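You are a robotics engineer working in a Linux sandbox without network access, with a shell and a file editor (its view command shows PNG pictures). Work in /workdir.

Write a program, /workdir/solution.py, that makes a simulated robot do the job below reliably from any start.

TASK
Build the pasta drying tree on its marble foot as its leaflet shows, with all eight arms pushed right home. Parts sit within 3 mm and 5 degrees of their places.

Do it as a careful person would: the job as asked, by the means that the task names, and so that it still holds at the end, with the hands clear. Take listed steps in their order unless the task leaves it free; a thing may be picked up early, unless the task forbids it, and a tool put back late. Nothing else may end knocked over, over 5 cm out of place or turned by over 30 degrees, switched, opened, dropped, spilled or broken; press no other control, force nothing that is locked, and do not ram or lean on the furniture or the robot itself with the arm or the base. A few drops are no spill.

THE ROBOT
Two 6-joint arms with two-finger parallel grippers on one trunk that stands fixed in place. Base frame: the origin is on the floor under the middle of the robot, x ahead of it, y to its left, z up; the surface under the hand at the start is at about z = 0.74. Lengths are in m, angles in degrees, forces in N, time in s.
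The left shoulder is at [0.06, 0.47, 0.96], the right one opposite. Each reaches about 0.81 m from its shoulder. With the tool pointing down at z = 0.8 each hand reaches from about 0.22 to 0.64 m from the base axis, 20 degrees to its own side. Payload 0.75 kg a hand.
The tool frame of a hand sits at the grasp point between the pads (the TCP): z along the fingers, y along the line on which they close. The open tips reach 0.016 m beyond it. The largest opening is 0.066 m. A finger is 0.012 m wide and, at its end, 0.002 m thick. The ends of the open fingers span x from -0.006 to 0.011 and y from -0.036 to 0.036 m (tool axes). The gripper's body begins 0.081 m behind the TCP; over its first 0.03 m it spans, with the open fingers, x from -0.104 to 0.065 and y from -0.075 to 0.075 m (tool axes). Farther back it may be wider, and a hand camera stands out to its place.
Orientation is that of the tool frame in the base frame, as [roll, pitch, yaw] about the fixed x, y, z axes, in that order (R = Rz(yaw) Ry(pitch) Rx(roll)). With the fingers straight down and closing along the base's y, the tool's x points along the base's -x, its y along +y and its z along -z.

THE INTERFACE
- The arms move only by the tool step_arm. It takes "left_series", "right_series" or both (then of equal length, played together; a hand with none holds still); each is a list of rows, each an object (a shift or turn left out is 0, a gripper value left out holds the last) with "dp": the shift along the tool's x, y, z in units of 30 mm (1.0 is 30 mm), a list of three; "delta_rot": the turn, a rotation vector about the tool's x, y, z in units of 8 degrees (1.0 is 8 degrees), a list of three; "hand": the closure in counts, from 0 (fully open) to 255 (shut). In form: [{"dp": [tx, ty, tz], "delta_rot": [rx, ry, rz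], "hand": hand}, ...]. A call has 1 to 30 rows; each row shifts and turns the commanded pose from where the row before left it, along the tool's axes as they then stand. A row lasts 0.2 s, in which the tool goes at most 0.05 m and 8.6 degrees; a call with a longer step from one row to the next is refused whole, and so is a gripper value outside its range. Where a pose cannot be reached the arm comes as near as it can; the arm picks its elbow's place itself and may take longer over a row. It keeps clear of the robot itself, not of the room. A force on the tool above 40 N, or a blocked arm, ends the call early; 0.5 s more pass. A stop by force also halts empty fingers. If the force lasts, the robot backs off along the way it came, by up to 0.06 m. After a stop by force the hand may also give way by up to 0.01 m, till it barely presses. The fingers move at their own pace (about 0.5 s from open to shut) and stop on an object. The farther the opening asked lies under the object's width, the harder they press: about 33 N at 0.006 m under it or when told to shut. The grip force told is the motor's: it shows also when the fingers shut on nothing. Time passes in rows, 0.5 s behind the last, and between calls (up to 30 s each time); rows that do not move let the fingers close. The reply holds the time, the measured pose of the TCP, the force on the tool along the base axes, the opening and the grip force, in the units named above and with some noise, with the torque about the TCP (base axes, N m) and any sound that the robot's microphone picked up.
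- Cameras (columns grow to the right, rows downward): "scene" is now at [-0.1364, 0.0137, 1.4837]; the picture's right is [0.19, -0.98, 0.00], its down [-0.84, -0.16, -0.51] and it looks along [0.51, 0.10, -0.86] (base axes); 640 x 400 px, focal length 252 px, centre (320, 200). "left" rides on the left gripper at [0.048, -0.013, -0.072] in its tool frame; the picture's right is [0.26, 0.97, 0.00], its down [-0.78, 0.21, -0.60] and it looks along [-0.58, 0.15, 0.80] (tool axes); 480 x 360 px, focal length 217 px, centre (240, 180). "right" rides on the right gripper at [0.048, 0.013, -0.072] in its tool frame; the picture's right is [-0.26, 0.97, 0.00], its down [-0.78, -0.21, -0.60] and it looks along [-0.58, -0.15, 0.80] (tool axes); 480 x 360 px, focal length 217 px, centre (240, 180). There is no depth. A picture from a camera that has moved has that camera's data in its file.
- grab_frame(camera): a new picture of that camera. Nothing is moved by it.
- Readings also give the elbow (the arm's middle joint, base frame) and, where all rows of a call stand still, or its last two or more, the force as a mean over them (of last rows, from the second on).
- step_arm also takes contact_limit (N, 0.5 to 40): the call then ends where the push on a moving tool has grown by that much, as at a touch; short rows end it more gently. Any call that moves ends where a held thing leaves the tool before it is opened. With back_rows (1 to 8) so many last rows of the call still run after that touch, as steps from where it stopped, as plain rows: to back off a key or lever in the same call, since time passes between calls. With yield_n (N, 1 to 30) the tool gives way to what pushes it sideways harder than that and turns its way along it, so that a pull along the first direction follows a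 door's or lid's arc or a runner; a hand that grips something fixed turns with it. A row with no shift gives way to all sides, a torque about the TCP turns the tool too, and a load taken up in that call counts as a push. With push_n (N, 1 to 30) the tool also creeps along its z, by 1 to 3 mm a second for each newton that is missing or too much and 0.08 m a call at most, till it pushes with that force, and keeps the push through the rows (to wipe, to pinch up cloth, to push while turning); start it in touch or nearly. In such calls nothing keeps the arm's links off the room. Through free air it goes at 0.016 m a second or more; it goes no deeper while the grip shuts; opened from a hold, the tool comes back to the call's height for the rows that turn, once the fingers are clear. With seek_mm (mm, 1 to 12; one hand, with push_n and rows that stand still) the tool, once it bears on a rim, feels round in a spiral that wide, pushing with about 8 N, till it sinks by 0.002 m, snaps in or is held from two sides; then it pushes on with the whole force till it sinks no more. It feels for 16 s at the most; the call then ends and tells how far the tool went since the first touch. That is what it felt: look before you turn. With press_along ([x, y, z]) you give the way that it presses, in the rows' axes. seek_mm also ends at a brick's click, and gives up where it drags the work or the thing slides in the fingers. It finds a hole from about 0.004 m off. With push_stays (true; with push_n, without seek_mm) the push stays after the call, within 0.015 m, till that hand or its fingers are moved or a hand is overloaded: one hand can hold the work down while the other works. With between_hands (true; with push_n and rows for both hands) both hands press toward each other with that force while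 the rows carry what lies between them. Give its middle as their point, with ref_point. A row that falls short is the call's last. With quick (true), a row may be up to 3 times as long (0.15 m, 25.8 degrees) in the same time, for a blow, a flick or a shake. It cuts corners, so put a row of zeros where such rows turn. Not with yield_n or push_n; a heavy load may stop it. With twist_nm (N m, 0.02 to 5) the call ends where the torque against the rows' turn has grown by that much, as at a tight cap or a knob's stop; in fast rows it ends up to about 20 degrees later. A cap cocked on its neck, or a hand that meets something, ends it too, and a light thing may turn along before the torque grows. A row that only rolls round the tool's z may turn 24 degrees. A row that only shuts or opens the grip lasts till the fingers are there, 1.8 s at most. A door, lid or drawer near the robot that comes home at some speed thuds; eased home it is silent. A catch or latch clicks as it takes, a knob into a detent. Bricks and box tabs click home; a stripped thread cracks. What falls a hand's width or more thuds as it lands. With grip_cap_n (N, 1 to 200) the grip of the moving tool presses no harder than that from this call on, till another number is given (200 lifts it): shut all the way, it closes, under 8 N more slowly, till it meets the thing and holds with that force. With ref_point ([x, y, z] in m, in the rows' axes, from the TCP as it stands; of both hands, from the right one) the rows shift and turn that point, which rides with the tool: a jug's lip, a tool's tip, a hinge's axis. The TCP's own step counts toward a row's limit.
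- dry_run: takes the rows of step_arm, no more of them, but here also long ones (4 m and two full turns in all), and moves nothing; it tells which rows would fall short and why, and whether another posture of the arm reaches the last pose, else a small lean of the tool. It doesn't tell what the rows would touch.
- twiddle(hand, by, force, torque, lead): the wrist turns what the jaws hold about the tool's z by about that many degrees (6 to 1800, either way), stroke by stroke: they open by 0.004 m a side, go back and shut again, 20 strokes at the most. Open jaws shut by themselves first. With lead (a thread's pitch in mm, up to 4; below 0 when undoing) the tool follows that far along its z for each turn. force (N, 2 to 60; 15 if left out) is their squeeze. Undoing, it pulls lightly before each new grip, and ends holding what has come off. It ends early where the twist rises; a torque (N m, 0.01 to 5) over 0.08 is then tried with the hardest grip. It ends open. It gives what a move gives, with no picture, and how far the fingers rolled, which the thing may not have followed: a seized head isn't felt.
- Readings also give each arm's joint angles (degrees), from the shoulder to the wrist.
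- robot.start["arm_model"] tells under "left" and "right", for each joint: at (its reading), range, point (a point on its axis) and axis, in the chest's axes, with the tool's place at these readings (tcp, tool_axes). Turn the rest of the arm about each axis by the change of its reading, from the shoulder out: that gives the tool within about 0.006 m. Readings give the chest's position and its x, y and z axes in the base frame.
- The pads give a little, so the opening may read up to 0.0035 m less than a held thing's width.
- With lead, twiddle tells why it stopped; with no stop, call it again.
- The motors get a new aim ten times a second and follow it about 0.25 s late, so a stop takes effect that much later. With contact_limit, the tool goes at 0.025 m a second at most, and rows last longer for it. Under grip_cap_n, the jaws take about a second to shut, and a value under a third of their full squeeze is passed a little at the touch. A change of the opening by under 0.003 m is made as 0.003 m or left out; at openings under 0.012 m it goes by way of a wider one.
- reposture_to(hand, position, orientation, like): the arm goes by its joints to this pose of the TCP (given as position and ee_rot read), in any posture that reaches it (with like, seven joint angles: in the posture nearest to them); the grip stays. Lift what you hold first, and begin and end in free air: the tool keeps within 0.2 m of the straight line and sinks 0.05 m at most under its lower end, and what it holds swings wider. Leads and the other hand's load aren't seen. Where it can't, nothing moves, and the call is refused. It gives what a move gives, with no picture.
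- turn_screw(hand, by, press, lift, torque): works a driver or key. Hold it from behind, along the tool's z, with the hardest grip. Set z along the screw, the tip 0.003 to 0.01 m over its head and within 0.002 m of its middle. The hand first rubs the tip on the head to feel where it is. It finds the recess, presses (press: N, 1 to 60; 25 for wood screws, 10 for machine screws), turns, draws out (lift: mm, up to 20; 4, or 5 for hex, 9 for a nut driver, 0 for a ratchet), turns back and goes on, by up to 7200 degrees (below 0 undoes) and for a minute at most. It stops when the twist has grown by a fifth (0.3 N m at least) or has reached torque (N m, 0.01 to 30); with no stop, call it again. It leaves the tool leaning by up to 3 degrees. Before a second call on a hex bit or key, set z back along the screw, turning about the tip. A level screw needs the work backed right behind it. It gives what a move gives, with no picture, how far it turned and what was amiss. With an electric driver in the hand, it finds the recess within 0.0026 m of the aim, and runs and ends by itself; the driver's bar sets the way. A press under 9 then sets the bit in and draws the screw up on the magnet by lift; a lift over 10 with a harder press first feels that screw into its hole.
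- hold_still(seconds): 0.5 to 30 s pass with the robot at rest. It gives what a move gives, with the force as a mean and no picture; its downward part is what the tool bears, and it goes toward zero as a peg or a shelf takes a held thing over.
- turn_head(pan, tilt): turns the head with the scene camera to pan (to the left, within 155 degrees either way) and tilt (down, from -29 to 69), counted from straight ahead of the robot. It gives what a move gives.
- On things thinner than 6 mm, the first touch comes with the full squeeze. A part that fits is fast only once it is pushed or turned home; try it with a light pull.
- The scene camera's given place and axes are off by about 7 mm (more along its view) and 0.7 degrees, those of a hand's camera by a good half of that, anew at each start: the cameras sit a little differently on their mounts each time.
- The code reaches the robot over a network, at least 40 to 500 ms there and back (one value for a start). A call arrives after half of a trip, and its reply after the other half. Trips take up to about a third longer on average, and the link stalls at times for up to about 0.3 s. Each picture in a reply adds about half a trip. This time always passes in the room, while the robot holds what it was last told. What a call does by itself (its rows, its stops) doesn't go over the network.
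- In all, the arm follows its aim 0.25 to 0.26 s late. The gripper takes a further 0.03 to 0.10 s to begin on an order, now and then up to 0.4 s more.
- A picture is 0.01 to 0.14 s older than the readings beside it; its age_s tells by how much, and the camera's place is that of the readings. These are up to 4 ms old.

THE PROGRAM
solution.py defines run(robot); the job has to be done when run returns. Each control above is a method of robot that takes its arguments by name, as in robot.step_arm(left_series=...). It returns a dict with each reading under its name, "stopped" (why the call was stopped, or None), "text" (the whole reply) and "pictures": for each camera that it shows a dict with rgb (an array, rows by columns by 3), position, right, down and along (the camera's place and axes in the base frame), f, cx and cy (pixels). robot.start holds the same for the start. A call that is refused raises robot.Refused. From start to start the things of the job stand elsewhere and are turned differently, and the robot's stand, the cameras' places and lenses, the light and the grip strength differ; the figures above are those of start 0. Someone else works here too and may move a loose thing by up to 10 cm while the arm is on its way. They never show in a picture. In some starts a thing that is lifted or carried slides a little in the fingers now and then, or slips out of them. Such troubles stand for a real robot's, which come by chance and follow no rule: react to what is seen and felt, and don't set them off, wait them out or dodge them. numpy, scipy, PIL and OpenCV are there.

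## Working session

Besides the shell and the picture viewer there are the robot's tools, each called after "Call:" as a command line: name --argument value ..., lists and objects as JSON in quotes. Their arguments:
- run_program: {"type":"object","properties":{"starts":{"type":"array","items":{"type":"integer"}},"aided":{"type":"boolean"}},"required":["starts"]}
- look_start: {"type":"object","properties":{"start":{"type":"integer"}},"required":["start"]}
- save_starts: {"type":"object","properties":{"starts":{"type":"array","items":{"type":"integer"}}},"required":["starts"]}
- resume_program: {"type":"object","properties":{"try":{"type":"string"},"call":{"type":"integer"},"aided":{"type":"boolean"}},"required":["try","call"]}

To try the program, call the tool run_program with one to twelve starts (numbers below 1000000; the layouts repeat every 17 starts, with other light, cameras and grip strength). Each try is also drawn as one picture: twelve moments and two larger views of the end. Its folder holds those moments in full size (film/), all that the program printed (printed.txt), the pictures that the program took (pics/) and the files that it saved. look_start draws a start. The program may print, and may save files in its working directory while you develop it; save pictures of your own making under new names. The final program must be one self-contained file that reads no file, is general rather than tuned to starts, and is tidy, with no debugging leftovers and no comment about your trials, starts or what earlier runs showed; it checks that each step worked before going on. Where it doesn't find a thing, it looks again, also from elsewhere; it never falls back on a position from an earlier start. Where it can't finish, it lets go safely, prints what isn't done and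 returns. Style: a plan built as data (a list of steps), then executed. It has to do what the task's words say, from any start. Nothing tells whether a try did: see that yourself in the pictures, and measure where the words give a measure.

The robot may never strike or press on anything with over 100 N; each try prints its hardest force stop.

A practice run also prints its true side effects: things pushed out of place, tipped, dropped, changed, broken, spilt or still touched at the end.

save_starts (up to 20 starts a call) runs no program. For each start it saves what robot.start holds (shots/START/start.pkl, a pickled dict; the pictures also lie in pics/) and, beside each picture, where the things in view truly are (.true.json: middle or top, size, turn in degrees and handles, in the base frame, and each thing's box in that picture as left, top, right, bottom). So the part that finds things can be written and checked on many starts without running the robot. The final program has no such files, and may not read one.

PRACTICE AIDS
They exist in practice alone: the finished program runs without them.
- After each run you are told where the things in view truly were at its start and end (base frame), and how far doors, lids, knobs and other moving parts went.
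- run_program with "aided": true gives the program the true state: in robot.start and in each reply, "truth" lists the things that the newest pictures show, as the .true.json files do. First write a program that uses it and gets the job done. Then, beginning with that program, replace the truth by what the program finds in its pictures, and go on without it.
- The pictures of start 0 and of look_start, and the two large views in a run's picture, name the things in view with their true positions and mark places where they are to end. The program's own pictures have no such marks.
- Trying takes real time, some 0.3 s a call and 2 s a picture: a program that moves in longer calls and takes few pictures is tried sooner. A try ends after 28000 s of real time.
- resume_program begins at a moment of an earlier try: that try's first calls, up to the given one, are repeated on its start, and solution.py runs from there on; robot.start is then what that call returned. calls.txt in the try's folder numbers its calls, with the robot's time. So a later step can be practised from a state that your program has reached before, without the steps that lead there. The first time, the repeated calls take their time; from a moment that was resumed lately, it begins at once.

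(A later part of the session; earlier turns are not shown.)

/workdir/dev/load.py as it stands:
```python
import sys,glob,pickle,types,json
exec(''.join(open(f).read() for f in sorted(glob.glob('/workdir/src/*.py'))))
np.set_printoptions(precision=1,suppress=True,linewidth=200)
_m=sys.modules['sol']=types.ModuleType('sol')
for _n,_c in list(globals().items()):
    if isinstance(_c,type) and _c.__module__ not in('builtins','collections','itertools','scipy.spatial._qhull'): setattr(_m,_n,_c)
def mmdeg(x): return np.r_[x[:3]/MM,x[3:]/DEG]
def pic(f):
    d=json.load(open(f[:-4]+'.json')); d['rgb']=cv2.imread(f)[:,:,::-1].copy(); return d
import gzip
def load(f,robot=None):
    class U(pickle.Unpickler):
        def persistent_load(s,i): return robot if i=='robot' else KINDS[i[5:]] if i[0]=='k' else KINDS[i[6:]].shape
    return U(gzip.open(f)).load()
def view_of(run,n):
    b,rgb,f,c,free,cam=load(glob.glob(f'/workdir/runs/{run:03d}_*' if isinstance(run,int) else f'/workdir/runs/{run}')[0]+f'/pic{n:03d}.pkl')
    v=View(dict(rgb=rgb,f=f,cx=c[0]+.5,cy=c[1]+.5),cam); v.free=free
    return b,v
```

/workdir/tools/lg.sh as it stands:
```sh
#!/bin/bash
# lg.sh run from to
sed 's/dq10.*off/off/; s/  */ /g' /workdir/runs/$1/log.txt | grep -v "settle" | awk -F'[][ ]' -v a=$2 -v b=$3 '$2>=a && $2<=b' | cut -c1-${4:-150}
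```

Call:
run_program --starts '[200,201,202,203,204,205,206,207,208,209,210,211]' --aided true

```text
start 200: the program ran to its end; ended at 921 s after 392 calls; force stops 6, the hardest at 40 N; side effects: none; picture: runs/037_start200/film.png
truly, at the start (base frame, m): marble foot middle [0.442, 0.049, 0.76], turned 16.0 degrees; tall column middle [0.532, 0.43, 0.812], turned 176.0 degrees; dark hub middle [0.411, 0.479, 0.765], turned 130.0 degrees; short spacer middle [0.576, 0.068, 0.767], turned 90.0 degrees; teal hub middle [0.438, 0.326, 0.765], turned 13.0 degrees; ball finial middle [0.429, 0.197, 0.766], turned 49.0 degrees; drying arm middle [0.348, -0.18, 0.761], turned 0.0 degrees; drying arm middle [0.382, -0.186, 0.761], turned 0.0 degrees; drying arm middle [0.417, -0.191, 0.761], turned 0.0 degrees; drying arm middle [0.451, -0.197, 0.761], turned 0.0 degrees; drying arm middle [0.486, -0.202, 0.761], turned 0.0 degrees; drying arm middle [0.52, -0.208, 0.761], turned 0.0 degrees; drying arm middle [0.555, -0.213, 0.761], turned 0.0 degrees; drying arm middle [0.59, -0.219, 0.761], turned 0.0 degrees; arm rest middle [0.469, -0.199, 0.75], turned -99.0 degrees; leaflet middle [0.738, -0.122, 0.873], turned -89.0 degrees
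truly, at the end (base frame, m): marble foot middle [0.469, 0.047, 0.76], turned -77.0 degrees; tall column middle [0.512, 0.135, 0.78], turned -121.0 degrees; dark hub middle [0.559, 0.203, 0.769], turned -120.0 degrees; short spacer middle [0.64, 0.147, 0.759], turned 83.0 degrees; teal hub middle [0.438, 0.326, 0.765], turned 13.0 degrees; ball finial middle [0.336, 0.262, 0.766], turned 60.0 degrees; drying arm middle [0.515, 0.243, 0.824], turned -127.0 degrees; drying arm middle [0.376, -0.17, 0.766], turned -24.0 degrees; drying arm middle [0.416, 0.091, 0.771], turned 175.0 degrees; drying arm middle [0.416, 0.008, 0.771], turned -32.0 degrees; drying arm middle [0.478, -0.201, 0.761], turned -14.0 degrees; drying arm middle [0.513, -0.207, 0.761], turned -23.0 degrees; drying arm middle [0.548, -0.213, 0.761], turned -25.0 degrees; drying arm middle [0.581, -0.218, 0.761], turned -23.0 degrees
[64] trouble (make room for the tree): the spacer was let fall
[68] trouble (make room for the tree): the finial was not seen where it should be
[102] trouble (put the column on the foot): the column was let fall
[119] trouble (put the column on the foot): the foot was not seen where it should be
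[220] trouble (push arm 1 of 4 home in the dark hub): the arm 7 does not go into its fit
[269] trouble (push arm 2 of 4 home in the dark hub): the arm 3 was let fall
[280] trouble (push arm 2 of 4 home in the dark hub): the arm 6 was let fall
[309] trouble (push arm 2 of 4 home in the dark hub): the arm 5 does not go into its fit
[330] trouble (push arm 2 of 4 home in the dark hub): the right arm was stopped
[338] trouble (push arm 2 of 4 home in the dark hub): the arm 5 lay awkwardly in the hand
[374] trouble (push arm 2 of 4 home in the dark hub): the right arm was stopped
[376] trouble (push arm 2 of 4 home in the dark hub): the right arm was stopped
[378] trouble (push arm 2 of 4 home in the dark hub): the right arm was stopped
[380] trouble (push arm 2 of 4 home in the dark hub): the right arm was stopped
[383] trouble (push arm 2 of 4 home in the dark hub): the right arm was stopped
[388] the left arm was held up on its way
[392] not done: push arm 2 of 4 home in the dark hub
[392] calls 392 pics 102 cpu 88

start 201: the program ran to its end; ended at 1688 s after 778 calls; force stops 0; side effects: pt finial on the floor; picture: runs/037_start201/film.png
truly, at the start (base frame, m): marble foot middle [0.543, 0.048, 0.76], turned -77.0 degrees; tall column middle [0.46, 0.29, 0.812], turned -79.0 degrees; dark hub middle [0.576, 0.351, 0.765], turned 170.0 degrees; short spacer middle [0.594, 0.256, 0.767], turned -32.0 degrees; teal hub middle [0.478, 0.194, 0.765], turned 51.0 degrees; ball finial middle [0.371, 0.295, 0.766], turned 179.0 degrees; drying arm middle [0.392, -0.176, 0.761], turned 0.0 degrees; drying arm middle [0.424, -0.19, 0.761], turned 0.0 degrees; drying arm middle [0.456, -0.204, 0.761], turned 0.0 degrees; drying arm middle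 [0.488, -0.218, 0.761], turned 0.0 degrees; drying arm middle [0.52, -0.232, 0.761], turned 0.0 degrees; drying arm middle [0.552, -0.246, 0.761], turned 0.0 degrees; drying arm middle [0.584, -0.26, 0.761], turned 0.0 degrees; drying arm middle [0.616, -0.274, 0.761], turned 0.0 degrees; arm rest middle [0.504, -0.225, 0.75], turned -114.0 degrees
truly, at the end (base frame, m): marble foot middle [0.503, 0.065, 0.76], turned 60.0 degrees; tall column middle [0.503, 0.065, 0.838], turned 59.0 degrees; dark hub middle [0.503, 0.064, 0.921], turned -32.0 degrees; short spacer middle [0.503, 0.064, 0.959], turned -33.0 degrees; teal hub middle [0.503, 0.064, 0.997], turned -123.0 degrees; drying arm middle [0.458, -0.003, 0.995], turned 56.0 degrees; drying arm middle [0.581, 0.085, 0.919], turned -166.0 degrees; drying arm middle [0.482, 0.143, 0.919], turned -76.0 degrees; drying arm middle [0.424, 0.044, 0.919], turned 14.0 degrees; drying arm middle [0.524, -0.014, 0.919], turned 104.0 degrees; drying arm middle [0.57, 0.019, 0.995], turned 147.0 degrees; drying arm middle [0.548, 0.132, 0.995], turned -123.0 degrees; drying arm middle [0.435, 0.109, 0.995], turned -33.0 degrees
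[157] trouble (push arm 1 of 4 home in the dark hub): the arm 6 was let fall
[329] trouble (put the spacer on the dark hub): the spacer was not seen where it should be
[592] trouble (put the finial on the teal hub): the finial was let fall
[605] trouble (put the finial on the teal hub): the finial was not seen where it should be
[631] trouble (put the finial on the teal hub): the finial is not to be found
[645] trouble (put the finial on the teal hub): the finial was not seen where it should be
[671] trouble (put the finial on the teal hub): the finial is not to be found
[697] trouble (put the finial on the teal hub): the finial is not to be found
[723] trouble (put the finial on the teal hub): the finial is not to be found
[749] trouble (put the finial on the teal hub): the finial is not to be found
[763] trouble (put the finial on the teal hub): the finial was not seen where it should be
[777] trouble (put the finial on the teal hub): the finial was not seen where it should be
[778] not done: put the finial on the teal hub
[778] calls 778 pics 216 cpu 114

start 202: the program ran to its end; ended at 1766 s after 808 calls; force stops 0; side effects: pt finial on the floor; picture: runs/037_start202/film.png
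truly, at the start (base frame, m): marble foot middle [0.479, -0.098, 0.76], turned -124.0 degrees; tall column middle [0.558, 0.173, 0.812], turned 100.0 degrees; dark hub middle [0.391, 0.33, 0.765], turned 35.0 degrees; short spacer middle [0.615, 0.067, 0.767], turned 138.0 degrees; teal hub middle [0.535, 0.061, 0.765], turned 120.0 degrees; ball finial middle [0.384, 0.221, 0.766], turned -92.0 degrees; drying arm middle [0.361, -0.363, 0.761], turned 0.0 degrees; drying arm middle [0.395, -0.357, 0.761], turned 0.0 degrees; drying arm middle [0.43, -0.351, 0.761], turned 0.0 degrees; drying arm middle [0.464, -0.344, 0.761], turned 0.0 degrees; drying arm middle [0.498, -0.338, 0.761], turned 0.0 degrees; drying arm middle [0.533, -0.332, 0.761], turned 0.0 degrees; drying arm middle [0.567, -0.325, 0.761], turned 0.0 degrees; drying arm middle [0.602, -0.319, 0.761], turned 0.0 degrees; arm rest middle [0.481, -0.341, 0.75], turned -79.0 degrees
truly, at the end (base frame, m): marble foot middle [0.425, -0.009, 0.76], turned -42.0 degrees; tall column middle [0.425, -0.009, 0.838], turned -132.0 degrees; dark hub middle [0.425, -0.009, 0.921], turned 49.0 degrees; short spacer middle [0.425, -0.009, 0.959], turned -41.0 degrees; teal hub middle [0.426, -0.009, 0.997], turned 138.0 degrees; drying arm middle [0.506, -0.002, 0.919], turned -176.0 degrees; drying arm middle [0.418, 0.072, 0.919], turned -86.0 degrees; drying arm middle [0.344, -0.016, 0.919], turned 4.0 degrees; drying arm middle [0.432, -0.09, 0.919], turned 94.0 degrees; drying arm middle [0.485, -0.064, 0.995], turned 138.0 degrees; drying arm middle [0.48, 0.051, 0.995], turned -132.0 degrees; drying arm middle [0.365, 0.046, 0.995], turned -42.0 degrees; drying arm middle [0.371, -0.069, 0.995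], turned 48.0 degrees
[53] trouble (bring the foot within reach): the spacer was let fall
[110] trouble (put the column on the foot): the column was let fall
[143] trouble (put the dark hub on the column): the teal hub is no longer where it was
[345] trouble (push arm 4 of 4 home in the dark hub): the arm 3 does not go into its fit
[643] trouble (put the finial on the teal hub): the finial was let fall
[669] trouble (put the finial on the teal hub): the finial is not to be found
[683] trouble (put the finial on the teal hub): the finial was not seen where it should be
[697] trouble (put the finial on the teal hub): the finial was not seen where it should be
[724] trouble (put the finial on the teal hub): the finial is not to be found
[738] trouble (put the finial on the teal hub): the finial was not seen where it should be
[752] trouble (put the finial on the teal hub): the finial was not seen where it should be
[779] trouble (put the finial on the teal hub): the finial is not to be found
[793] trouble (put the finial on the teal hub): the finial was not seen where it should be
[807] trouble (put the finial on the teal hub): the finial was not seen where it should be
[808] not done: put the finial on the teal hub
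[808] calls 808 pics 215 cpu 136

start 203: the program ran to its end; ended at 1333 s after 643 calls; force stops 0; side effects: none; picture: runs/037_start203/film.png
truly, at the start (base frame, m): marble foot middle [0.446, 0.03, 0.76], turned 91.0 degrees; tall column middle [0.539, 0.313, 0.812], turned -162.0 degrees; dark hub middle [0.423, 0.214, 0.765], turned 167.0 degrees; short spacer middle [0.338, 0.171, 0.767], turned 78.0 degrees; teal hub middle [0.538, 0.204, 0.765], turned 109.0 degrees; ball finial middle [0.425, 0.326, 0.766], turned 158.0 degrees; drying arm middle [0.324, -0.3, 0.761], turned 0.0 degrees; drying arm middle [0.359, -0.297, 0.761], turned 0.0 degrees; drying arm middle [0.394, -0.294, 0.761], turned 0.0 degrees; drying arm middle [0.429, -0.291, 0.761], turned 0.0 degrees; drying arm middle [0.464, -0.288, 0.761], turned 0.0 degrees; drying arm middle [0.498, -0.285, 0.761], turned 0.0 degrees; drying arm middle [0.533, -0.282, 0.761], turned 0.0 degrees; drying arm middle [0.568, -0.279, 0.761], turned 0.0 degrees; arm rest middle [0.446, -0.29, 0.75], turned -85.0 degrees; leaflet middle [0.699, -0.22, 0.873], turned -90.0 degrees
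truly, at the end (base frame, m): marble foot middle [0.414, -0.001, 0.76], turned -133.0 degrees; tall column middle [0.414, -0.001, 0.838], turned 136.0 degrees; dark hub middle [0.414, -0.001, 0.921], turned -43.0 degrees; short spacer middle [0.414, 0.0, 0.959], turned 46.0 degrees; teal hub middle [0.414, 0.0, 0.997], turned -44.0 degrees; ball finial middle [0.414, 0.0, 1.034], turned 136.0 degrees; drying arm middle [0.496, 0.004, 0.919], turned -178.0 degrees; drying arm middle [0.41, 0.082, 0.919], turned -88.0 degrees; drying arm middle [0.333, -0.005, 0.919], turned 2.0 degrees; drying arm middle [0.419, -0.082, 0.919], turned 92.0 degrees; drying arm middle [0.474, -0.056, 0.995], turned 136.0 degrees; drying arm middle [0.472, 0.057, 0.995], turned -135.0 degrees; drying arm middle [0.357, 0.057, 0.995], turned -45.0 degrees; drying arm middle [0.358, -0.059, 0.995], turned 132.0 degrees
[66] trouble (bring the foot within reach): the foot was not seen where it should be
[102] trouble (put the column on the foot): the column was let fall
[146] trouble (put the dark hub on the column): the dark hub was let fall
[643] calls 643 pics 144 cpu 101

start 204: the program ran to its end; ended at 1265 s after 647 calls; force stops 0; side effects: none; picture: runs/037_start204/film.png
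truly, at the start (base frame, m): marble foot middle [0.434, 0.022, 0.76], turned -101.0 degrees; tall column middle [0.329, 0.437, 0.812], turned -178.0 degrees; dark hub middle [0.468, 0.426, 0.765], turned -21.0 degrees; short spacer middle [0.449, 0.294, 0.767], turned -170.0 degrees; teal hub middle [0.396, 0.191, 0.765], turned -13.0 degrees; ball finial middle [0.563, 0.343, 0.766], turned -154.0 degrees; drying arm middle [0.291, -0.246, 0.761], turned 180.0 degrees; drying arm middle [0.325, -0.239, 0.761], turned 180.0 degrees; drying arm middle [0.36, -0.232, 0.761], turned 180.0 degrees; drying arm middle [0.394, -0.226, 0.761], turned 180.0 degrees; drying arm middle [0.429, -0.219, 0.761], turned 180.0 degrees; drying arm middle [0.463, -0.212, 0.761], turned 180.0 degrees; drying arm middle [0.497, -0.206, 0.761], turned 180.0 degrees; drying arm middle [0.532, -0.199, 0.761], turned 180.0 degrees; arm rest middle [0.411, -0.222, 0.75], turned -79.0 degrees; leaflet middle [0.699, -0.17, 0.873], turned -90.0 degrees
truly, at the end (base frame, m): marble foot middle [0.401, 0.083, 0.76], turned 68.0 degrees; tall column middle [0.401, 0.082, 0.838], turned 67.0 degrees; dark hub middle [0.401, 0.082, 0.921], turned 67.0 degrees; short spacer middle [0.401, 0.082, 0.959], turned -114.0 degrees; teal hub middle [0.401, 0.082, 0.997], turned 155.0 degrees; ball finial middle [0.4, 0.082, 1.034], turned 155.0 degrees; drying arm middle [0.475, 0.115, 0.919], turned -157.0 degrees; drying arm middle [0.368, 0.157, 0.919], turned -67.0 degrees; drying arm middle [0.368, 0.008, 0.995], turned 157.0 degrees; drying arm middle [0.326, 0.05, 0.919], turned 110.0 degrees; drying arm middle [0.433, 0.007, 0.919], turned 28.0 degrees; drying arm middle [0.475, 0.049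, 0.995], turned 156.0 degrees; drying arm middle [0.434, 0.156, 0.995], turned -114.0 degrees; drying arm middle [0.326, 0.115, 0.995], turned -24.0 degrees
[47] trouble (bring the foot within reach): the foot was not seen where it should be
[84] trouble (put the column on the foot): the column was let fall
[123] trouble (put the dark hub on the column): the dark hub was let fall
[259] trouble (push arm 3 of 4 home in the dark hub): the arm 2 was let fall
[426] trouble (push arm 1 of 4 home in the teal hub): the arm 7 does not go into its fit
[548] trouble (push arm 3 of 4 home in the teal hub): the arm 8 does not go into its fit
[647] calls 647 pics 154 cpu 111

start 205: the program ran to its end; ended at 1293 s after 642 calls; force stops 0; side effects: none; picture: runs/037_start205/film.png
truly, at the start (base frame, m): marble foot middle [0.497, -0.041, 0.76], turned -116.0 degrees; tall column middle [0.452, 0.168, 0.812], turned 16.0 degrees; dark hub middle [0.373, 0.223, 0.765], turned 135.0 degrees; short spacer middle [0.511, 0.27, 0.767], turned -82.0 degrees; teal hub middle [0.346, -0.082, 0.765], turned 19.0 degrees; ball finial middle [0.452, 0.345, 0.766], turned 19.0 degrees; drying arm middle [0.364, -0.307, 0.761], turned 0.0 degrees; drying arm middle [0.398, -0.302, 0.761], turned 0.0 degrees; drying arm middle [0.433, -0.297, 0.761], turned 0.0 degrees; drying arm middle [0.467, -0.292, 0.761], turned 0.0 degrees; drying arm middle [0.502, -0.286, 0.761], turned 0.0 degrees; drying arm middle [0.537, -0.281, 0.761], turned 0.0 degrees; drying arm middle [0.571, -0.276, 0.761], turned 0.0 degrees; drying arm middle [0.606, -0.271, 0.761], turned 0.0 degrees; arm rest middle [0.485, -0.289, 0.75], turned -82.0 degrees; leaflet middle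 [0.749, -0.22, 0.873], turned -90.0 degrees
truly, at the end (base frame, m): marble foot middle [0.42, -0.006, 0.76], turned -43.0 degrees; tall column middle [0.42, -0.006, 0.838], turned 136.0 degrees; dark hub middle [0.42, -0.006, 0.921], turned -44.0 degrees; short spacer middle [0.42, -0.006, 0.959], turned -44.0 degrees; teal hub middle [0.42, -0.006, 0.997], turned 46.0 degrees; ball finial middle [0.42, -0.006, 1.034], turned 135.0 degrees; drying arm middle [0.502, -0.002, 0.919], turned -178.0 degrees; drying arm middle [0.417, 0.076, 0.919], turned -88.0 degrees; drying arm middle [0.339, -0.009, 0.919], turned 2.0 degrees; drying arm middle [0.424, -0.087, 0.919], turned 91.0 degrees; drying arm middle [0.478, -0.064, 0.995], turned 135.0 degrees; drying arm middle [0.479, 0.051, 0.995], turned -135.0 degrees; drying arm middle [0.364, 0.052, 0.995], turned -45.0 degrees; drying arm middle [0.364, -0.065, 0.995], turned 132.0 degrees
[82] trouble (put the column on the foot): the column was let fall
[604] trouble (put the finial on the teal hub): the finial was let fall
[642] calls 642 pics 139 cpu 103

start 206: the program ran to its end; ended at 1299 s after 593 calls; force stops 0; side effects: none; picture: runs/037_start206/film.png
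truly, at the start (base frame, m): marble foot middle [0.437, 0.084, 0.76], turned -116.0 degrees; tall column middle [0.584, 0.178, 0.812], turned -52.0 degrees; dark hub middle [0.422, 0.321, 0.765], turned 42.0 degrees; short spacer middle [0.498, 0.39, 0.767], turned -93.0 degrees; teal hub middle [0.546, 0.29, 0.765], turned 43.0 degrees; ball finial middle [0.4, 0.226, 0.766], turned 70.0 degrees; drying arm middle [0.352, -0.114, 0.761], turned 0.0 degrees; drying arm middle [0.386, -0.123, 0.761], turned 0.0 degrees; drying arm middle [0.419, -0.133, 0.761], turned 0.0 degrees; drying arm middle [0.453, -0.142, 0.761], turned 0.0 degrees; drying arm middle [0.487, -0.152, 0.761], turned 0.0 degrees; drying arm middle [0.521, -0.161, 0.761], turned 0.0 degrees; drying arm middle [0.554, -0.171, 0.761], turned 0.0 degrees; drying arm middle [0.588, -0.18, 0.761], turned 0.0 degrees; arm rest middle [0.47, -0.147, 0.75], turned -106.0 degrees
truly, at the end (base frame, m): marble foot middle [0.435, 0.089, 0.76], turned -22.0 degrees; tall column middle [0.435, 0.089, 0.838], turned -23.0 degrees; dark hub middle [0.435, 0.089, 0.921], turned 67.0 degrees; short spacer middle [0.435, 0.089, 0.959], turned 66.0 degrees; teal hub middle [0.436, 0.089, 0.997], turned 156.0 degrees; ball finial middle [0.436, 0.089, 1.034], turned -25.0 degrees; drying arm middle [0.51, 0.121, 0.919], turned -157.0 degrees; drying arm middle [0.403, 0.163, 0.919], turned -67.0 degrees; drying arm middle [0.36, 0.056, 0.919], turned 23.0 degrees; drying arm middle [0.468, 0.014, 0.919], turned 113.0 degrees; drying arm middle [0.511, 0.057, 0.995], turned 157.0 degrees; drying arm middle [0.467, 0.164, 0.995], turned -113.0 degrees; drying arm middle [0.362, 0.123, 0.995], turned -24.0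 degrees; drying arm middle [0.403, 0.015, 0.995], turned 66.0 degrees
[89] trouble (put the dark hub on the column): the dark hub was let fall
[486] trouble (push arm 3 of 4 home in the teal hub): the arm 1 does not go into its fit
[593] calls 593 pics 134 cpu 93

start 207: the program ran to its end; ended at 1528 s after 632 calls; force stops 0; side effects: none; picture: runs/037_start207/film.png
truly, at the start (base frame, m): marble foot middle [0.411, 0.025, 0.76], turned -116.0 degrees; tall column middle [0.372, 0.262, 0.812], turned -9.0 degrees; dark hub middle [0.263, 0.369, 0.765], turned 145.0 degrees; short spacer middle [0.33, 0.178, 0.767], turned 122.0 degrees; teal hub middle [0.461, 0.332, 0.765], turned 152.0 degrees; ball finial middle [0.22, 0.211, 0.766], turned 97.0 degrees; drying arm middle [0.237, -0.288, 0.761], turned 0.0 degrees; drying arm middle [0.27, -0.275, 0.761], turned 0.0 degrees; drying arm middle [0.302, -0.262, 0.761], turned 0.0 degrees; drying arm middle [0.335, -0.25, 0.761], turned 0.0 degrees; drying arm middle [0.368, -0.237, 0.761], turned 0.0 degrees; drying arm middle [0.401, -0.225, 0.761], turned 0.0 degrees; drying arm middle [0.433, -0.212, 0.761], turned 0.0 degrees; drying arm middle [0.466, -0.2, 0.761], turned 0.0 degrees; arm rest middle [0.351, -0.244, 0.75], turned -69.0 degrees; leaflet middle [0.638, -0.175, 0.873], turned -92.0 degrees
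truly, at the end (base frame, m): marble foot middle [0.358, 0.024, 0.76], turned 46.0 degrees; tall column middle [0.358, 0.023, 0.838], turned 136.0 degrees; dark hub middle [0.358, 0.023, 0.921], turned -43.0 degrees; short spacer middle [0.358, 0.024, 0.959], turned 46.0 degrees; teal hub middle [0.359, 0.024, 0.997], turned -134.0 degrees; ball finial middle [0.359, 0.024, 1.034], turned 136.0 degrees; drying arm middle [0.44, 0.028, 0.919], turned -178.0 degrees; drying arm middle [0.354, 0.106, 0.919], turned -88.0 degrees; drying arm middle [0.277, 0.019, 0.919], turned 2.0 degrees; drying arm middle [0.363, -0.058, 0.919], turned 92.0 degrees; drying arm middle [0.302, -0.034, 0.995], turned 137.0 degrees; drying arm middle [0.417, -0.033, 0.995], turned 136.0 degrees; drying arm middle [0.415, 0.082, 0.995], turned -134.0 degrees; drying arm middle [0.301, 0.081, 0.995], turned -44.0 degrees
[23] trouble (make room for the tree): the spacer was not seen where it should be
[55] trouble (bring the foot within reach): the finial was let fall
[129] trouble (put the dark hub on the column): the dark hub is turned another way
[413] trouble (push arm 1 of 4 home in the teal hub): the arm 5 was let fall
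[632] calls 632 pics 140 cpu 87

start 208: the program ran to its end; ended at 1550 s after 653 calls; force stops 0; side effects: none; picture: runs/037_start208/film.png
truly, at the start (base frame, m): marble foot middle [0.485, -0.086, 0.76], turned -107.0 degrees; tall column middle [0.397, 0.189, 0.812], turned 42.0 degrees; dark hub middle [0.495, 0.241, 0.765], turned -64.0 degrees; short spacer middle [0.434, 0.36, 0.767], turned 117.0 degrees; teal hub middle [0.438, 0.073, 0.765], turned 178.0 degrees; ball finial middle [0.336, 0.049, 0.766], turned 24.0 degrees; drying arm middle [0.359, -0.309, 0.761], turned 0.0 degrees; drying arm middle [0.394, -0.309, 0.761], turned 0.0 degrees; drying arm middle [0.429, -0.308, 0.761], turned 0.0 degrees; drying arm middle [0.464, -0.307, 0.761], turned 0.0 degrees; drying arm middle [0.499, -0.306, 0.761], turned 0.0 degrees; drying arm middle [0.534, -0.305, 0.761], turned 0.0 degrees; drying arm middle [0.569, -0.305, 0.761], turned 0.0 degrees; drying arm middle [0.604, -0.304, 0.761], turned 0.0 degrees; arm rest middle [0.481, -0.307, 0.75], turned -89.0 degrees
truly, at the end (base frame, m): marble foot middle [0.428, -0.006, 0.76], turned -44.0 degrees; tall column middle [0.428, -0.007, 0.838], turned 46.0 degrees; dark hub middle [0.429, -0.007, 0.921], turned -44.0 degrees; short spacer middle [0.429, -0.007, 0.959], turned 136.0 degrees; teal hub middle [0.429, -0.007, 0.997], turned -45.0 degrees; ball finial middle [0.429, -0.007, 1.034], turned -45.0 degrees; drying arm middle [0.51, -0.003, 0.919], turned -179.0 degrees; drying arm middle [0.425, 0.076, 0.919], turned -89.0 degrees; drying arm middle [0.347, -0.01, 0.919], turned 1.0 degrees; drying arm middle [0.371, -0.063, 0.995], turned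 138.0 degrees; drying arm middle [0.432, -0.088, 0.919], turned 91.0 degrees; drying arm middle [0.487, -0.064, 0.995], turned 135.0 degrees; drying arm middle [0.486, 0.05, 0.995], turned -135.0 degrees; drying arm middle [0.372, 0.052, 0.995], turned -46.0 degrees
[119] trouble (put the dark hub on the column): the dark hub slipped in the left hand
[133] trouble (put the dark hub on the column): the dark hub slipped in the left hand
[335] trouble (push arm 4 of 4 home in the dark hub): the arm 5 was let fall
[653] calls 653 pics 145 cpu 106

start 209: the program ran to its end; ended at 1491 s after 735 calls; force stops 1, the hardest at 40 N; side effects: none; picture: runs/037_start209/film.png
truly, at the start (base frame, m): marble foot middle [0.421, -0.003, 0.76], turned 179.0 degrees; tall column middle [0.567, -0.003, 0.812], turned -67.0 degrees; dark hub middle [0.427, 0.343, 0.765], turned -118.0 degrees; short spacer middle [0.302, 0.192, 0.767], turned 3.0 degrees; teal hub middle [0.452, 0.211, 0.765], turned -26.0 degrees; ball finial middle [0.297, 0.299, 0.766], turned 116.0 degrees; drying arm middle [0.301, -0.182, 0.761], turned 0.0 degrees; drying arm middle [0.336, -0.183, 0.761], turned 0.0 degrees; drying arm middle [0.371, -0.185, 0.761], turned 0.0 degrees; drying arm middle [0.406, -0.187, 0.761], turned 0.0 degrees; drying arm middle [0.441, -0.189, 0.761], turned 0.0 degrees; drying arm middle [0.476, -0.191, 0.761], turned 0.0 degrees; drying arm middle [0.511, -0.192, 0.761], turned 0.0 degrees; drying arm middle [0.546, -0.194, 0.761], turned 0.0 degrees; arm rest middle [0.424, -0.188, 0.75], turned -93.0 degrees
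truly, at the end (base frame, m): marble foot middle [0.389, 0.026, 0.76], turned -41.0 degrees; tall column middle [0.389, 0.026, 0.838], turned -131.0 degrees; dark hub middle [0.389, 0.026, 0.921], turned -41.0 degrees; short spacer middle [0.389, 0.026, 0.959], turned 138.0 degrees; teal hub middle [0.389, 0.026, 0.997], turned 48.0 degrees; ball finial middle [0.39, 0.026, 1.034], turned 48.0 degrees; drying arm middle [0.471, 0.034, 0.919], turned -176.0 degrees; drying arm middle [0.382, 0.108, 0.919], turned -86.0 degrees; drying arm middle [0.335, -0.034, 0.995], turned 140.0 degrees; drying arm middle [0.308, 0.019, 0.919], turned 4.0 degrees; drying arm middle [0.397, -0.055, 0.919], turned 94.0 degrees; drying arm middle [0.449, -0.028, 0.995], turned 138.0 degrees; drying arm middle [0.444, 0.086, 0.995], turned -132.0 degrees; drying arm middle [0.328, 0.08, 0.995], turned -42.0 degrees
[93] trouble (put the column on the foot): the right arm was stopped
[145] trouble (put the dark hub on the column): the dark hub was let fall
[172] trouble (put the dark hub on the column): the dark hub could not be taken as it lay
[288] trouble (push arm 2 of 4 home in the dark hub): the arm 6 does not go into its fit
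[339] trouble (push arm 3 of 4 home in the dark hub): the arm 5 was let fall
[599] trouble (push arm 3 of 4 home in the teal hub): the arm 1 does not go into its fit
[661] trouble (push arm 4 of 4 home in the teal hub): the arm 5 does not go into its fit
[680] trouble (push arm 4 of 4 home in the teal hub): the arm 5 is not quite home
[735] calls 735 pics 165 cpu 100

start 210: the program ran to its end; ended at 420 s after 138 calls; force stops 0; side effects: none; picture: runs/037_start210/film.png
truly, at the start (base frame, m): marble foot middle [0.385, 0.021, 0.76], turned -90.0 degrees; tall column middle [0.459, 0.196, 0.812], turned -146.0 degrees; dark hub middle [0.533, -0.007, 0.765], turned 164.0 degrees; short spacer middle [0.436, 0.314, 0.767], turned 58.0 degrees; teal hub middle [0.53, 0.114, 0.765], turned -104.0 degrees; ball finial middle [0.543, 0.317, 0.766], turned 117.0 degrees; drying arm middle [0.284, -0.232, 0.761], turned 0.0 degrees; drying arm middle [0.319, -0.234, 0.761], turned 0.0 degrees; drying arm middle [0.354, -0.236, 0.761], turned 0.0 degrees; drying arm middle [0.389, -0.237, 0.761], turned 0.0 degrees; drying arm middle [0.424, -0.239, 0.761], turned 0.0 degrees; drying arm middle [0.459, -0.24, 0.761], turned 0.0 degrees; drying arm middle [0.494, -0.242, 0.761], turned 0.0 degrees; drying arm middle [0.529, -0.243, 0.761], turned 0.0 degrees; arm rest middle [0.406, -0.238, 0.75], turned -93.0 degrees; leaflet middle [0.694, -0.177, 0.873], turned -89.0 degrees
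truly, at the end (base frame, m): marble foot middle [0.385, 0.021, 0.76], turned -90.0 degrees; tall column middle [0.385, 0.021, 0.838], turned 91.0 degrees; dark hub middle [0.566, -0.093, 0.765], turned 120.0 degrees; short spacer middle [0.436, 0.314, 0.767], turned 58.0 degrees; teal hub middle [0.331, 0.242, 0.765], turned -90.0 degrees; ball finial middle [0.543, 0.317, 0.766], turned 117.0 degrees; drying arm middle [0.284, -0.232, 0.761], turned 0.0 degrees; drying arm middle [0.319, -0.234, 0.761], turned 0.0 degrees; drying arm middle [0.354, -0.236, 0.761], turned 0.0 degrees; drying arm middle [0.389, -0.237, 0.761], turned 0.0 degrees; drying arm middle [0.424, -0.239, 0.761], turned 0.0 degrees; drying arm middle [0.459, -0.24, 0.761], turned 0.0 degrees; drying arm middle [0.494, -0.242, 0.761], turned 0.0 degrees; drying arm middle [0.529, -0.243, 0.761], turned 0.0 degrees
[55] trouble (put the column on the foot): the column was let fall
[92] trouble (put the dark hub on the column): the dark hub was let fall
[97] trouble (put the dark hub on the column): the dark hub could not be taken as it lay
[102] trouble (put the dark hub on the column): the dark hub could not be taken as it lay
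[107] trouble (put the dark hub on the column): the dark hub could not be taken as it lay
[112] trouble (put the dark hub on the column): the dark hub could not be taken as it lay
[117] trouble (put the dark hub on the column): the dark hub could not be taken as it lay
[122] trouble (put the dark hub on the column): the dark hub could not be taken as it lay
[127] trouble (put the dark hub on the column): the dark hub could not be taken as it lay
[132] trouble (put the dark hub on the column): the dark hub could not be taken as it lay
[137] trouble (put the dark hub on the column): the dark hub could not be taken as it lay
[138] not done: put the dark hub on the column
[138] calls 138 pics 43 cpu 139

start 211: the program ran to its end; ended at 1350 s after 645 calls; force stops 0; side effects: none; picture: runs/037_start211/film.png
truly, at the start (base frame, m): marble foot middle [0.32, -0.057, 0.76], turned -83.0 degrees; tall column middle [0.38, 0.242, 0.812], turned -6.0 degrees; dark hub middle [0.276, 0.326, 0.765], turned 88.0 degrees; short spacer middle [0.498, 0.088, 0.767], turned 150.0 degrees; teal hub middle [0.331, 0.13, 0.765], turned 128.0 degrees; ball finial middle [0.238, 0.121, 0.766], turned -81.0 degrees; drying arm middle [0.248, -0.308, 0.761], turned 0.0 degrees; drying arm middle [0.283, -0.31, 0.761], turned 0.0 degrees; drying arm middle [0.318, -0.313, 0.761], turned 0.0 degrees; drying arm middle [0.353, -0.316, 0.761], turned 0.0 degrees; drying arm middle [0.388, -0.319, 0.761], turned 0.0 degrees; drying arm middle [0.423, -0.321, 0.761], turned 0.0 degrees; drying arm middle [0.458, -0.324, 0.761], turned 0.0 degrees; drying arm middle [0.493, -0.327, 0.761], turned 0.0 degrees; arm rest middle [0.37, -0.317, 0.75], turned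 -94.0 degrees; leaflet middle [0.654, -0.278, 0.873], turned -90.0 degrees
truly, at the end (base frame, m): marble foot middle [0.338, -0.06, 0.76], turned 48.0 degrees; tall column middle [0.338, -0.06, 0.838], turned 137.0 degrees; dark hub middle [0.338, -0.06, 0.921], turned -134.0 degrees; short spacer middle [0.338, -0.06, 0.959], turned -44.0 degrees; teal hub middle [0.338, -0.06, 0.997], turned -134.0 degrees; ball finial middle [0.339, -0.06, 1.034], turned -134.0 degrees; drying arm middle [0.42, -0.057, 0.919], turned -178.0 degrees; drying arm middle [0.335, 0.021, 0.919], turned -88.0 degrees; drying arm middle [0.257, -0.062, 0.919], turned 0.0 degrees; drying arm middle [0.342, -0.141, 0.919], turned 92.0 degrees; drying arm middle [0.398, -0.115, 0.995], turned 136.0 degrees; drying arm middle [0.396, 0.001, 0.995], turned -134.0 degrees; drying arm middle [0.281, -0.002, 0.995], turned -45.0 degrees; drying arm middle [0.281, -0.117, 0.995], turned 45.0 degrees; arm rest middle [0.375, -0.317, 0.75], turned -94.0 degrees
[49] trouble (make room for the tree): the spacer was let fall
[80] trouble (make room for the tree): the teal hub was let fall
[84] trouble (make room for the tree): the teal hub was not seen where it should be
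[235] trouble (push arm 2 of 4 home in the dark hub): the arm 7 does not go into its fit
[645] calls 645 pics 151 cpu 126
```

```bash
cd /workdir; cat dev/cover.py; tools/lg.sh 037_start200 269 392 170 | grep -v "track arm [0-9] OK\|ident.*NO" | head -150
```

```text
exec(open('/workdir/dev/load.py').read())
import multiprocessing as mp
def base():
    b,v=view_of('024_start18',12)
    for a in b.arms:
        a.linkage.errors*=0; a.linkage.read=a.joints_for(a.parked); a.load=None; a.width=0.066
    for p in b.parts.values(): p.lose()
    return b
def tree(b,W,yaw,tiers):
    P=b.parts; P['foot'].put(b.room,frame(about_z(yaw),[*W,TABLE]),spread(1,1),ON_TABLE); b.workplace=P['foot'].at
    names=['foot','column','dark hub','spacer','teal hub'][:1+2*tiers]; k=1
    for h,n in zip(names,names[1:]):
        P[n].host,P[n].seat=P[h],P[h].top_seats()[0]; P[n].reseat()
        if 'hub' in n:
            for s in P[n].hole_seats(): a=P[f'arm {k}']; k+=1; a.host,a.seat=P[n],s; a.reseat()
def cell(c):
    x,y=c; p=B.parts[NAME]; n=0
    if B.foot.parent and np.hypot(x-B.foot.at[0],y-B.foot.at[1])<0.095: return '.'
    if B.table.clearance(np.array([[x,y,TABLE+0.02]]))[0]<0.02-1e-6: return '='
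    for yaw in YAWS:
        p.put(B.room,frame(about_z(yaw),[x,y,TABLE+Z])@REST,spread(1,1),ON_TABLE)
        n+=any(B.choose(a,p,[p.world()]) or B.choose(a,p,[p.world()],skews=(-15,15,-30,30,45) if len(YAWS)==6 and Z==0 else (-15,15,-30,30)) for a in B.arms)
    return str(len(YAWS)-n) if n<len(YAWS) else ' '
if __name__=='__main__':
    B=base(); NAME=sys.argv[1]; tiers=int(sys.argv[2]); lying=len(sys.argv)>3
    print(np.array([B.table.front,*B.table.backs,B.table.left,B.table.right])*1e3,B.table.rack[:3,3]*1e3)
    if tiers>=0: tree(B,(0.45,0.05),45,tiers)
    REST=LYING if lying else np.eye(4); Z=B.parts[NAME].width/2 if lying else 0
    YAWS=range(0,180 if NAME[:3]=='arm' else 360,30) if lying else range(0,90,15)
    if lying and NAME[:3]!='arm': YAWS=range(10,360,60)
    xs=np.arange(0.68,0.32,-0.04); ys=np.arange(0.45,-0.2,-0.04)
    with mp.Pool(2) as P: R=P.map(cell,list(product(xs,ys)))
    for i,x in enumerate(xs): print('%.2f |'%x,' '.join(R[i*len(ys):(i+1)*len(ys)]),'|')
[269 668s] ## trouble (push arm 2 of 4 home in the dark hub): the arm 3 was let fall
[271 671s] pic 76 right
[273 674s] pic 77 right
[276 681s] GRASPED right arm 6 (0,) w 8.7 tilt 35 [ 1.6 0. -0.3 0. 0.1 0. ] q [ 23. 31. 116. 71. 32. -117.]
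[278 686s] DROPPED arm 6 1 [ 399.5 -161.2 811.4]
[280 688s] ## trouble (push arm 2 of 4 home in the dark hub): the arm 6 was let fall
[282 691s] pic 78 right
[284 694s] pic 79 right
[287 701s] GRASPED right arm 5 (0,) w 8.4 tilt 35 [ 1.1 0. -0. -0. 0.3 0. ] q [ 21. 33. 110. 66. 34. -112.]
[291 712s] pic 80 left
[291 712s] track dark hub OK 0.95/189 0.95/189 [ 0. 0. -0. 0. -0. 0.]
[292 712s] pic 81 right
[292 712s] track arm 5 NO 0.57/54 0.64/55 [345.3 -40.9 996.1]
[292 712s] track foot NO 0.60/40 0.62/40 [442.2 50.6 740. ]
[292 712s] track column OK 0.76/201 0.76/201 [ 1.6 3.1 2.1 0.6 -0.1 0.4]
[292 712s] track dark hub NO 0.46/84 0.46/84 [443.5 50. 896.5]
[294 718s] pic 82 left
[297 723s] pic 83 right
[297 723s] track foot OK 0.63/41 0.71/42 [-4.2 -3.8 -1.6 -0.3 0.1 -0.6]
[297 723s] track column OK 0.75/143 0.75/143 [ 0.1 -0.2 -0.2 0.1 0.1 0.1]
[297 723s] track dark hub OK 0.90/20 [-0.1 0.2 -0.1 -0. 0. 0. ]
[299 727s] push right [-0.5 0.9 0.1 -0.2 -0.2 0.1] F [ -7.6 -14.1 -0.4] other [0. 0. 0.] off [-0.1 -0.8 15.8]
[300 729s] push right [-1.7 -1. -0.3 -0.1 0.1 -0. ] F [-11.5 -16.4 -1.2] other [ 2.8 2.6 -0. ] off [-0.1 -0.9 15.7]
[301 734s] rock right [-2.1 -0. -1.8 -0.3 0.5 0.2] F [ -5. -6.9 -10. ] other [0.2 0.1 0.1] off [ 0.8 -2. 15.6]
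[302 734s] pic 84 right
[302 734s] track dark hub OK 0.86/28 [-0.1 0.1 -0.1 0. -0. -0.1]
[303 737s] push right [-3.4 -1.2 -4.3 -0.6 0.5 -0. ] F [-14.9 -21.7 -0.1] other [1.2 1.2 0.2] off [ 3.7 -2.1 15. ]
[304 741s] rock right [-2.4 -1.4 -3.5 -0.6 0.3 -0.3] F [-13.6 -21.2 0.1] other [0.3 0.5 0.1] off [ 3.4 -1.7 14.9]
[305 744s] push right [ -6.6 -5.8 -17.2 -1.6 1.7 -0.9] F [-22. -29.7 -3.7] other [4.3 3.8 0.8] off [16.3 -4.2 12.6]
[306 748s] rock right [ -6.1 -5.5 -15.8 -1.3 1.7 -0.7] F [-18.7 -25.4 -1.8] other [ 0.2 0.8 -0. ] off [15. -3.6 12.8]
[307 748s] pic 85 right
[307 748s] track dark hub NO 0.76/17 0.76/17 [453. 59.9 897.4]
[309 753s] ## trouble (push arm 2 of 4 home in the dark hub): the arm 5 does not go into its fit
[311 755s] pic 86 left
[311 755s] track dark hub OK 0.95/189 0.96/190 [-0.2 -0.8 -0. -1.4 0.3 0. ]
[312 755s] pic 87 right
[312 755s] track arm 5 NO 0.25/59 0.58/38 [350.3 -39.7 970.4]
[312 755s] track foot NO 0.27/41 0.57/46 [440.4 49.6 740.1]
[312 755s] track column OK 0.90/127 [ 2.9 -3.2 -0.6 -0.6 -0.5 -0.1]
[312 755s] track dark hub NO 0.45/29 0.45/29 [440.9 47.6 897. ]
[317 766s] pic 88 left
[318 769s] TEXT step_arm ['heard: thud']
[323 776s] pic 89 right
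[323 776s] track foot OK 0.84/25 [ 0.5 -0.1 1.3 0.1 -0. 0. ]
[323 776s] track column OK 0.92/118 [ 0.4 -0.2 -0.1 -0.3 -0.3 0.2]
[328 786s] pic 90 right
[328 786s] track foot OK 0.96/50 [-2.3 0.5 -0.2 0.1 0.3 0.1]
[328 786s] track column OK 0.92/79 [-0.1 0. -0.2 -0.1 -0.1 -0.2]
[328 786s] track dark hub NO 0.39/18 0.39/18 [443.5 51.4 893.8]
[329 789s] TEXT step_arm ['stopped in row 7 (right hand): the force on the tool passed its limit at 40 N (the readings are from after the stop) (hand on the other arm); t
[330 790s] ## trouble (push arm 2 of 4 home in the dark hub): the right arm was stopped
[330 790s] SET DOWN arm 5 [ 438.7 -188.5 761. ]
[332 795s] pic 91 right
[334 801s] push right [-0.2 -0.3 1.5 0.1 -0. 0. ] F [-0.1 -1.2 9.6] other [ 0. -0.1 0.1] off 
[338 806s] pic 92 right
[338 806s] ## trouble (push arm 2 of 4 home in the dark hub): the arm 5 lay awkwardly in the hand
[340 809s] pic 93 right
[342 815s] pic 94 right
[344 823s] pic 95 right
[346 826s] pic 96 right
[349 833s] GRASPED right arm 5 (0,) w 8.7 tilt 25 [ 2.4 0. -0.2 -0. 0.3 0. ] q [ 25. 33. 106. 42. 34. -86.]
[352 841s] pic 97 left
[352 841s] track dark hub OK 0.41/192 0.95/189 [ 0. -2.9 0.2 -5.9 0.1 -0.1]
[353 841s] pic 98 right
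[353 841s] track foot OK 0.91/34 [ 2.3 -2.4 -0.6 -0.2 -0.1 -0.2]
[353 841s] track column OK 0.61/130 0.61/130 [ 0.3 -0.5 0.6 -0. -0.1 0.4]
[356 847s] pic 99 left
[361 855s] pic 100 right
[361 855s] track foot OK 0.89/44 [ 0.4 -1.1 -1.2 -0.1 0.1 -0.1]
[361 855s] track column OK 0.70/93 0.70/93 [ 0.1 -0.2 0. 0. 0. 0.1]
[361 855s] track dark hub NO 0.32/59 0.32/59 [446.1 52. 896.2]
[364 860s] pic 101 right
[364 860s] track foot OK 0.93/41 [ 0.1 0.2 -0.2 0. 0. 0.1]
[364 860s] track column OK 0.66/77 0.66/77 [ 0.1 -0. 0.1 -0.1 -0. 0.1]
[364 860s] track dark hub NO 0.36/53 0.36/53 [446.3 52.2 896.2]
[368 868s] push right [ 1.2 -1. -2.6 -0.2 0.2 -0.1] F [-11.8 -16.3 -3.7] other [0. 0.1 0. ] off [ 1.7 2. 15.6]
[369 870s] push right [ 0.1 -1.3 -2.5 -0.3 0.2 0. ] F [-14.1 -17.6 -4.2] other [ 0.1 0.3 -0. ] off [ 1.5 1.7 10.9]
[370 872s] push right [-2.3 -4.4 -3.5 -0.9 0.7 -0.3] F [-21.9 -27.7 -2.3] other [ 6.9 7.2 -0.5] off [ 3.1 -1.7 10.7]
[371 877s] rock right [-3.2 -4.4 -5.9 -1. 0.6 -0.2] F [-19.9 -26.9 -3.4] other [-0.5 -0.2 -0.3] off [ 4.8 -1.5 10.6]
[372 877s] pic 102 right
[372 877s] track dark hub NO 0.43/67 0.43/67 [452.8 59.7 895.3]
[373 880s] TEXT step_arm ['stopped in row 7 (right hand): the force on the tool passed its limit at 40 N (the readings are from after the stop); the commanded pose is now
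[374 881s] ## trouble (push arm 2 of 4 home in the dark hub): the right arm was stopped
[375 884s] TEXT step_arm ['stopped in row 9 (right hand): the force on the tool passed its limit at 40 N (the readings are from after the stop); the commanded pose is now
[376 885s] ## trouble (push arm 2 of 4 home in the dark hub): the right arm was stopped
[377 888s] TEXT step_arm ['stopped in row 9 (right hand): the force on the tool passed its limit at 40 N (the readings are from after the stop); the commanded pose is now
[378 889s] ## trouble (push arm 2 of 4 home in the dark hub): the right arm was stopped
[379 891s] TEXT step_arm ['stopped in row 8 (right hand): the force on the tool passed its limit at 40 N (the readings are from after the stop); the commanded pose is now
[380 892s] ## trouble (push arm 2 of 4 home in the dark hub): the right arm was stopped
[381 895s] push right [ 1.8 -2.1 -1.9 -0.3 0.1 -0.2] F [ 5.2 7.5 -4.5] other [0. 0.1 0.4] off [ 2.1 2.3 10.4]
[382 897s] TEXT step_arm ['stopped in row 7 (right hand): the force on the tool passed its limit at 40 N (the readings are from after the stop); the commanded pose is now
[383 898s] ## trouble (push arm 2 of 4 home in the dark hub): the right arm was stopped
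[385 901s] TEXT step_arm ['heard: thud']
[388 910s] ## the left arm was held up on its way
[392 921s] ## not done: push arm 2 of 4 home in the dark hub
[392 921s] ## calls 392 pics 102 cpu 88
```

```bash
cd /workdir; grep -h "DROPPED" runs/037*/log.txt | cut -c1-100; for s in 208; do tools/lg.sh 037_start$s 108 140 200 | grep -v "track arm\|ident.*NO"; done
```

```text
[62 173s]   DROPPED spacer 4 [574.1 170.5 796.3]
[100 267s]   DROPPED column 8 [470.9 131.  841.7]
[267 666s]   DROPPED arm 3 2 [ 365.2 -154.4  813.6]
[278 686s]   DROPPED arm 6 1 [ 399.5 -161.2  811.4]
[155 316s]   DROPPED arm 6 3 [ 389.9 -113.7  831.7]
[590 1212s]   DROPPED finial 5 [372.8 303.2 972.1]
[51 130s]   DROPPED spacer 0 [592.4  83.6 856.3]
[108 257s]   DROPPED column 8 [426.9  -3.6 843.9]
[641 1344s]   DROPPED finial 6 [379.4 230.1 966.2]
[100 217s]   DROPPED column 6 [521.5 263.3 856.3]
[145 320s]   DROPPED dark hub 1 [421.4 209.5 811.9]
[82 169s]   DROPPED column 0 [335.7 431.1 774.1]
[122 258s]   DROPPED dark hub 3 [471.3 416.1 813.7]
[257 532s]   DROPPED arm 2 0 [ 363.7 -208.9  801.4]
[80 201s]   DROPPED column 0 [450.4 146.6 783. ]
[602 1214s]   DROPPED finial 2 [458.1 344.9 884.5]
[88 211s]   DROPPED dark hub 5 [441.7 266.3 825.5]
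[53 138s]   DROPPED finial 7 [230.  215.2 802.5]
[411 979s]   DROPPED arm 5 1 [ 375.5 -260.3  839.7]
[333 826s]   DROPPED arm 5 1 [ 443.1 -276.3  807.7]
[144 300s]   DROPPED dark hub 4 [451.8 275.5 852.3]
[337 703s]   DROPPED arm 5 1 [ 355.3 -164.2  806. ]
[53 122s]   DROPPED column 1 [460.4 193.7 867.1]
[91 202s]   DROPPED dark hub 9 [416.4   3.9 958.4]
[47 121s]   DROPPED spacer 9 [478.9 114.1 792.6]
[79 195s]   DROPPED teal hub 6 [313.  172.9 789.9]
[109 285s] pic 31 left
[109 285s] track dark hub OK 0.91/237 [-0.2 0. 0.4 0. 0. -0.1]
[115 297s] GRASPED left dark hub (0,) w 55.4 tilt 35 [ 2.9 -0. 0.7 -0. 0.2 0. ] q [ -41. 37. 102. 54. 38. -110.]
[117 302s] TEXT step_arm ['stopped in row 4 (left hand): the held thing left the tool; the commanded pose is now the measured one']
[119 304s] ## trouble (put the dark hub on the column): the dark hub slipped in the left hand
[121 310s] pic 32 left
[121 310s] track finial OK 0.85/136 [ 1.5 2.7 2.1 0.2 -0.5 -0. ]
[121 310s] ident dark hub OK 0.71/173 [488.3 225.8 740. ]
[123 320s] pic 33 left
[123 320s] track dark hub OK 0.91/244 [-0.9 3.8 -0.6 0.1 0.2 -0.1]
[125 323s] pic 34 left
[125 323s] track dark hub OK 0.95/238 [-0.1 0.2 0. -0.1 0. 0. ]
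[129 331s] GRASPED left dark hub (0,) w 55.4 tilt 35 [ 0.1 0. -0.6 0.1 -0. -0.1] q [ -43. 39. 99. 52. 40. -109.]
[131 337s] TEXT step_arm ['stopped in row 7 (left hand): the held thing left the tool; the commanded pose is now the measured one']
[133 340s] ## trouble (put the dark hub on the column): the dark hub slipped in the left hand
[135 345s] pic 35 left
[135 345s] track finial OK 0.85/137 [ 0.6 -0.4 0.5 -0.1 -0.3 -0.3]
[135 345s] ident dark hub OK 0.72/199 [484. 183. 740.]
[137 355s] pic 36 left
[137 355s] track dark hub OK 0.91/243 [ 0.1 -0. 0.2 -0.1 -0.1 0.1]
[139 358s] pic 37 left
[139 358s] track dark hub OK 0.94/237 [-0.3 0.4 0.3 -0. 0. 0. ]
```

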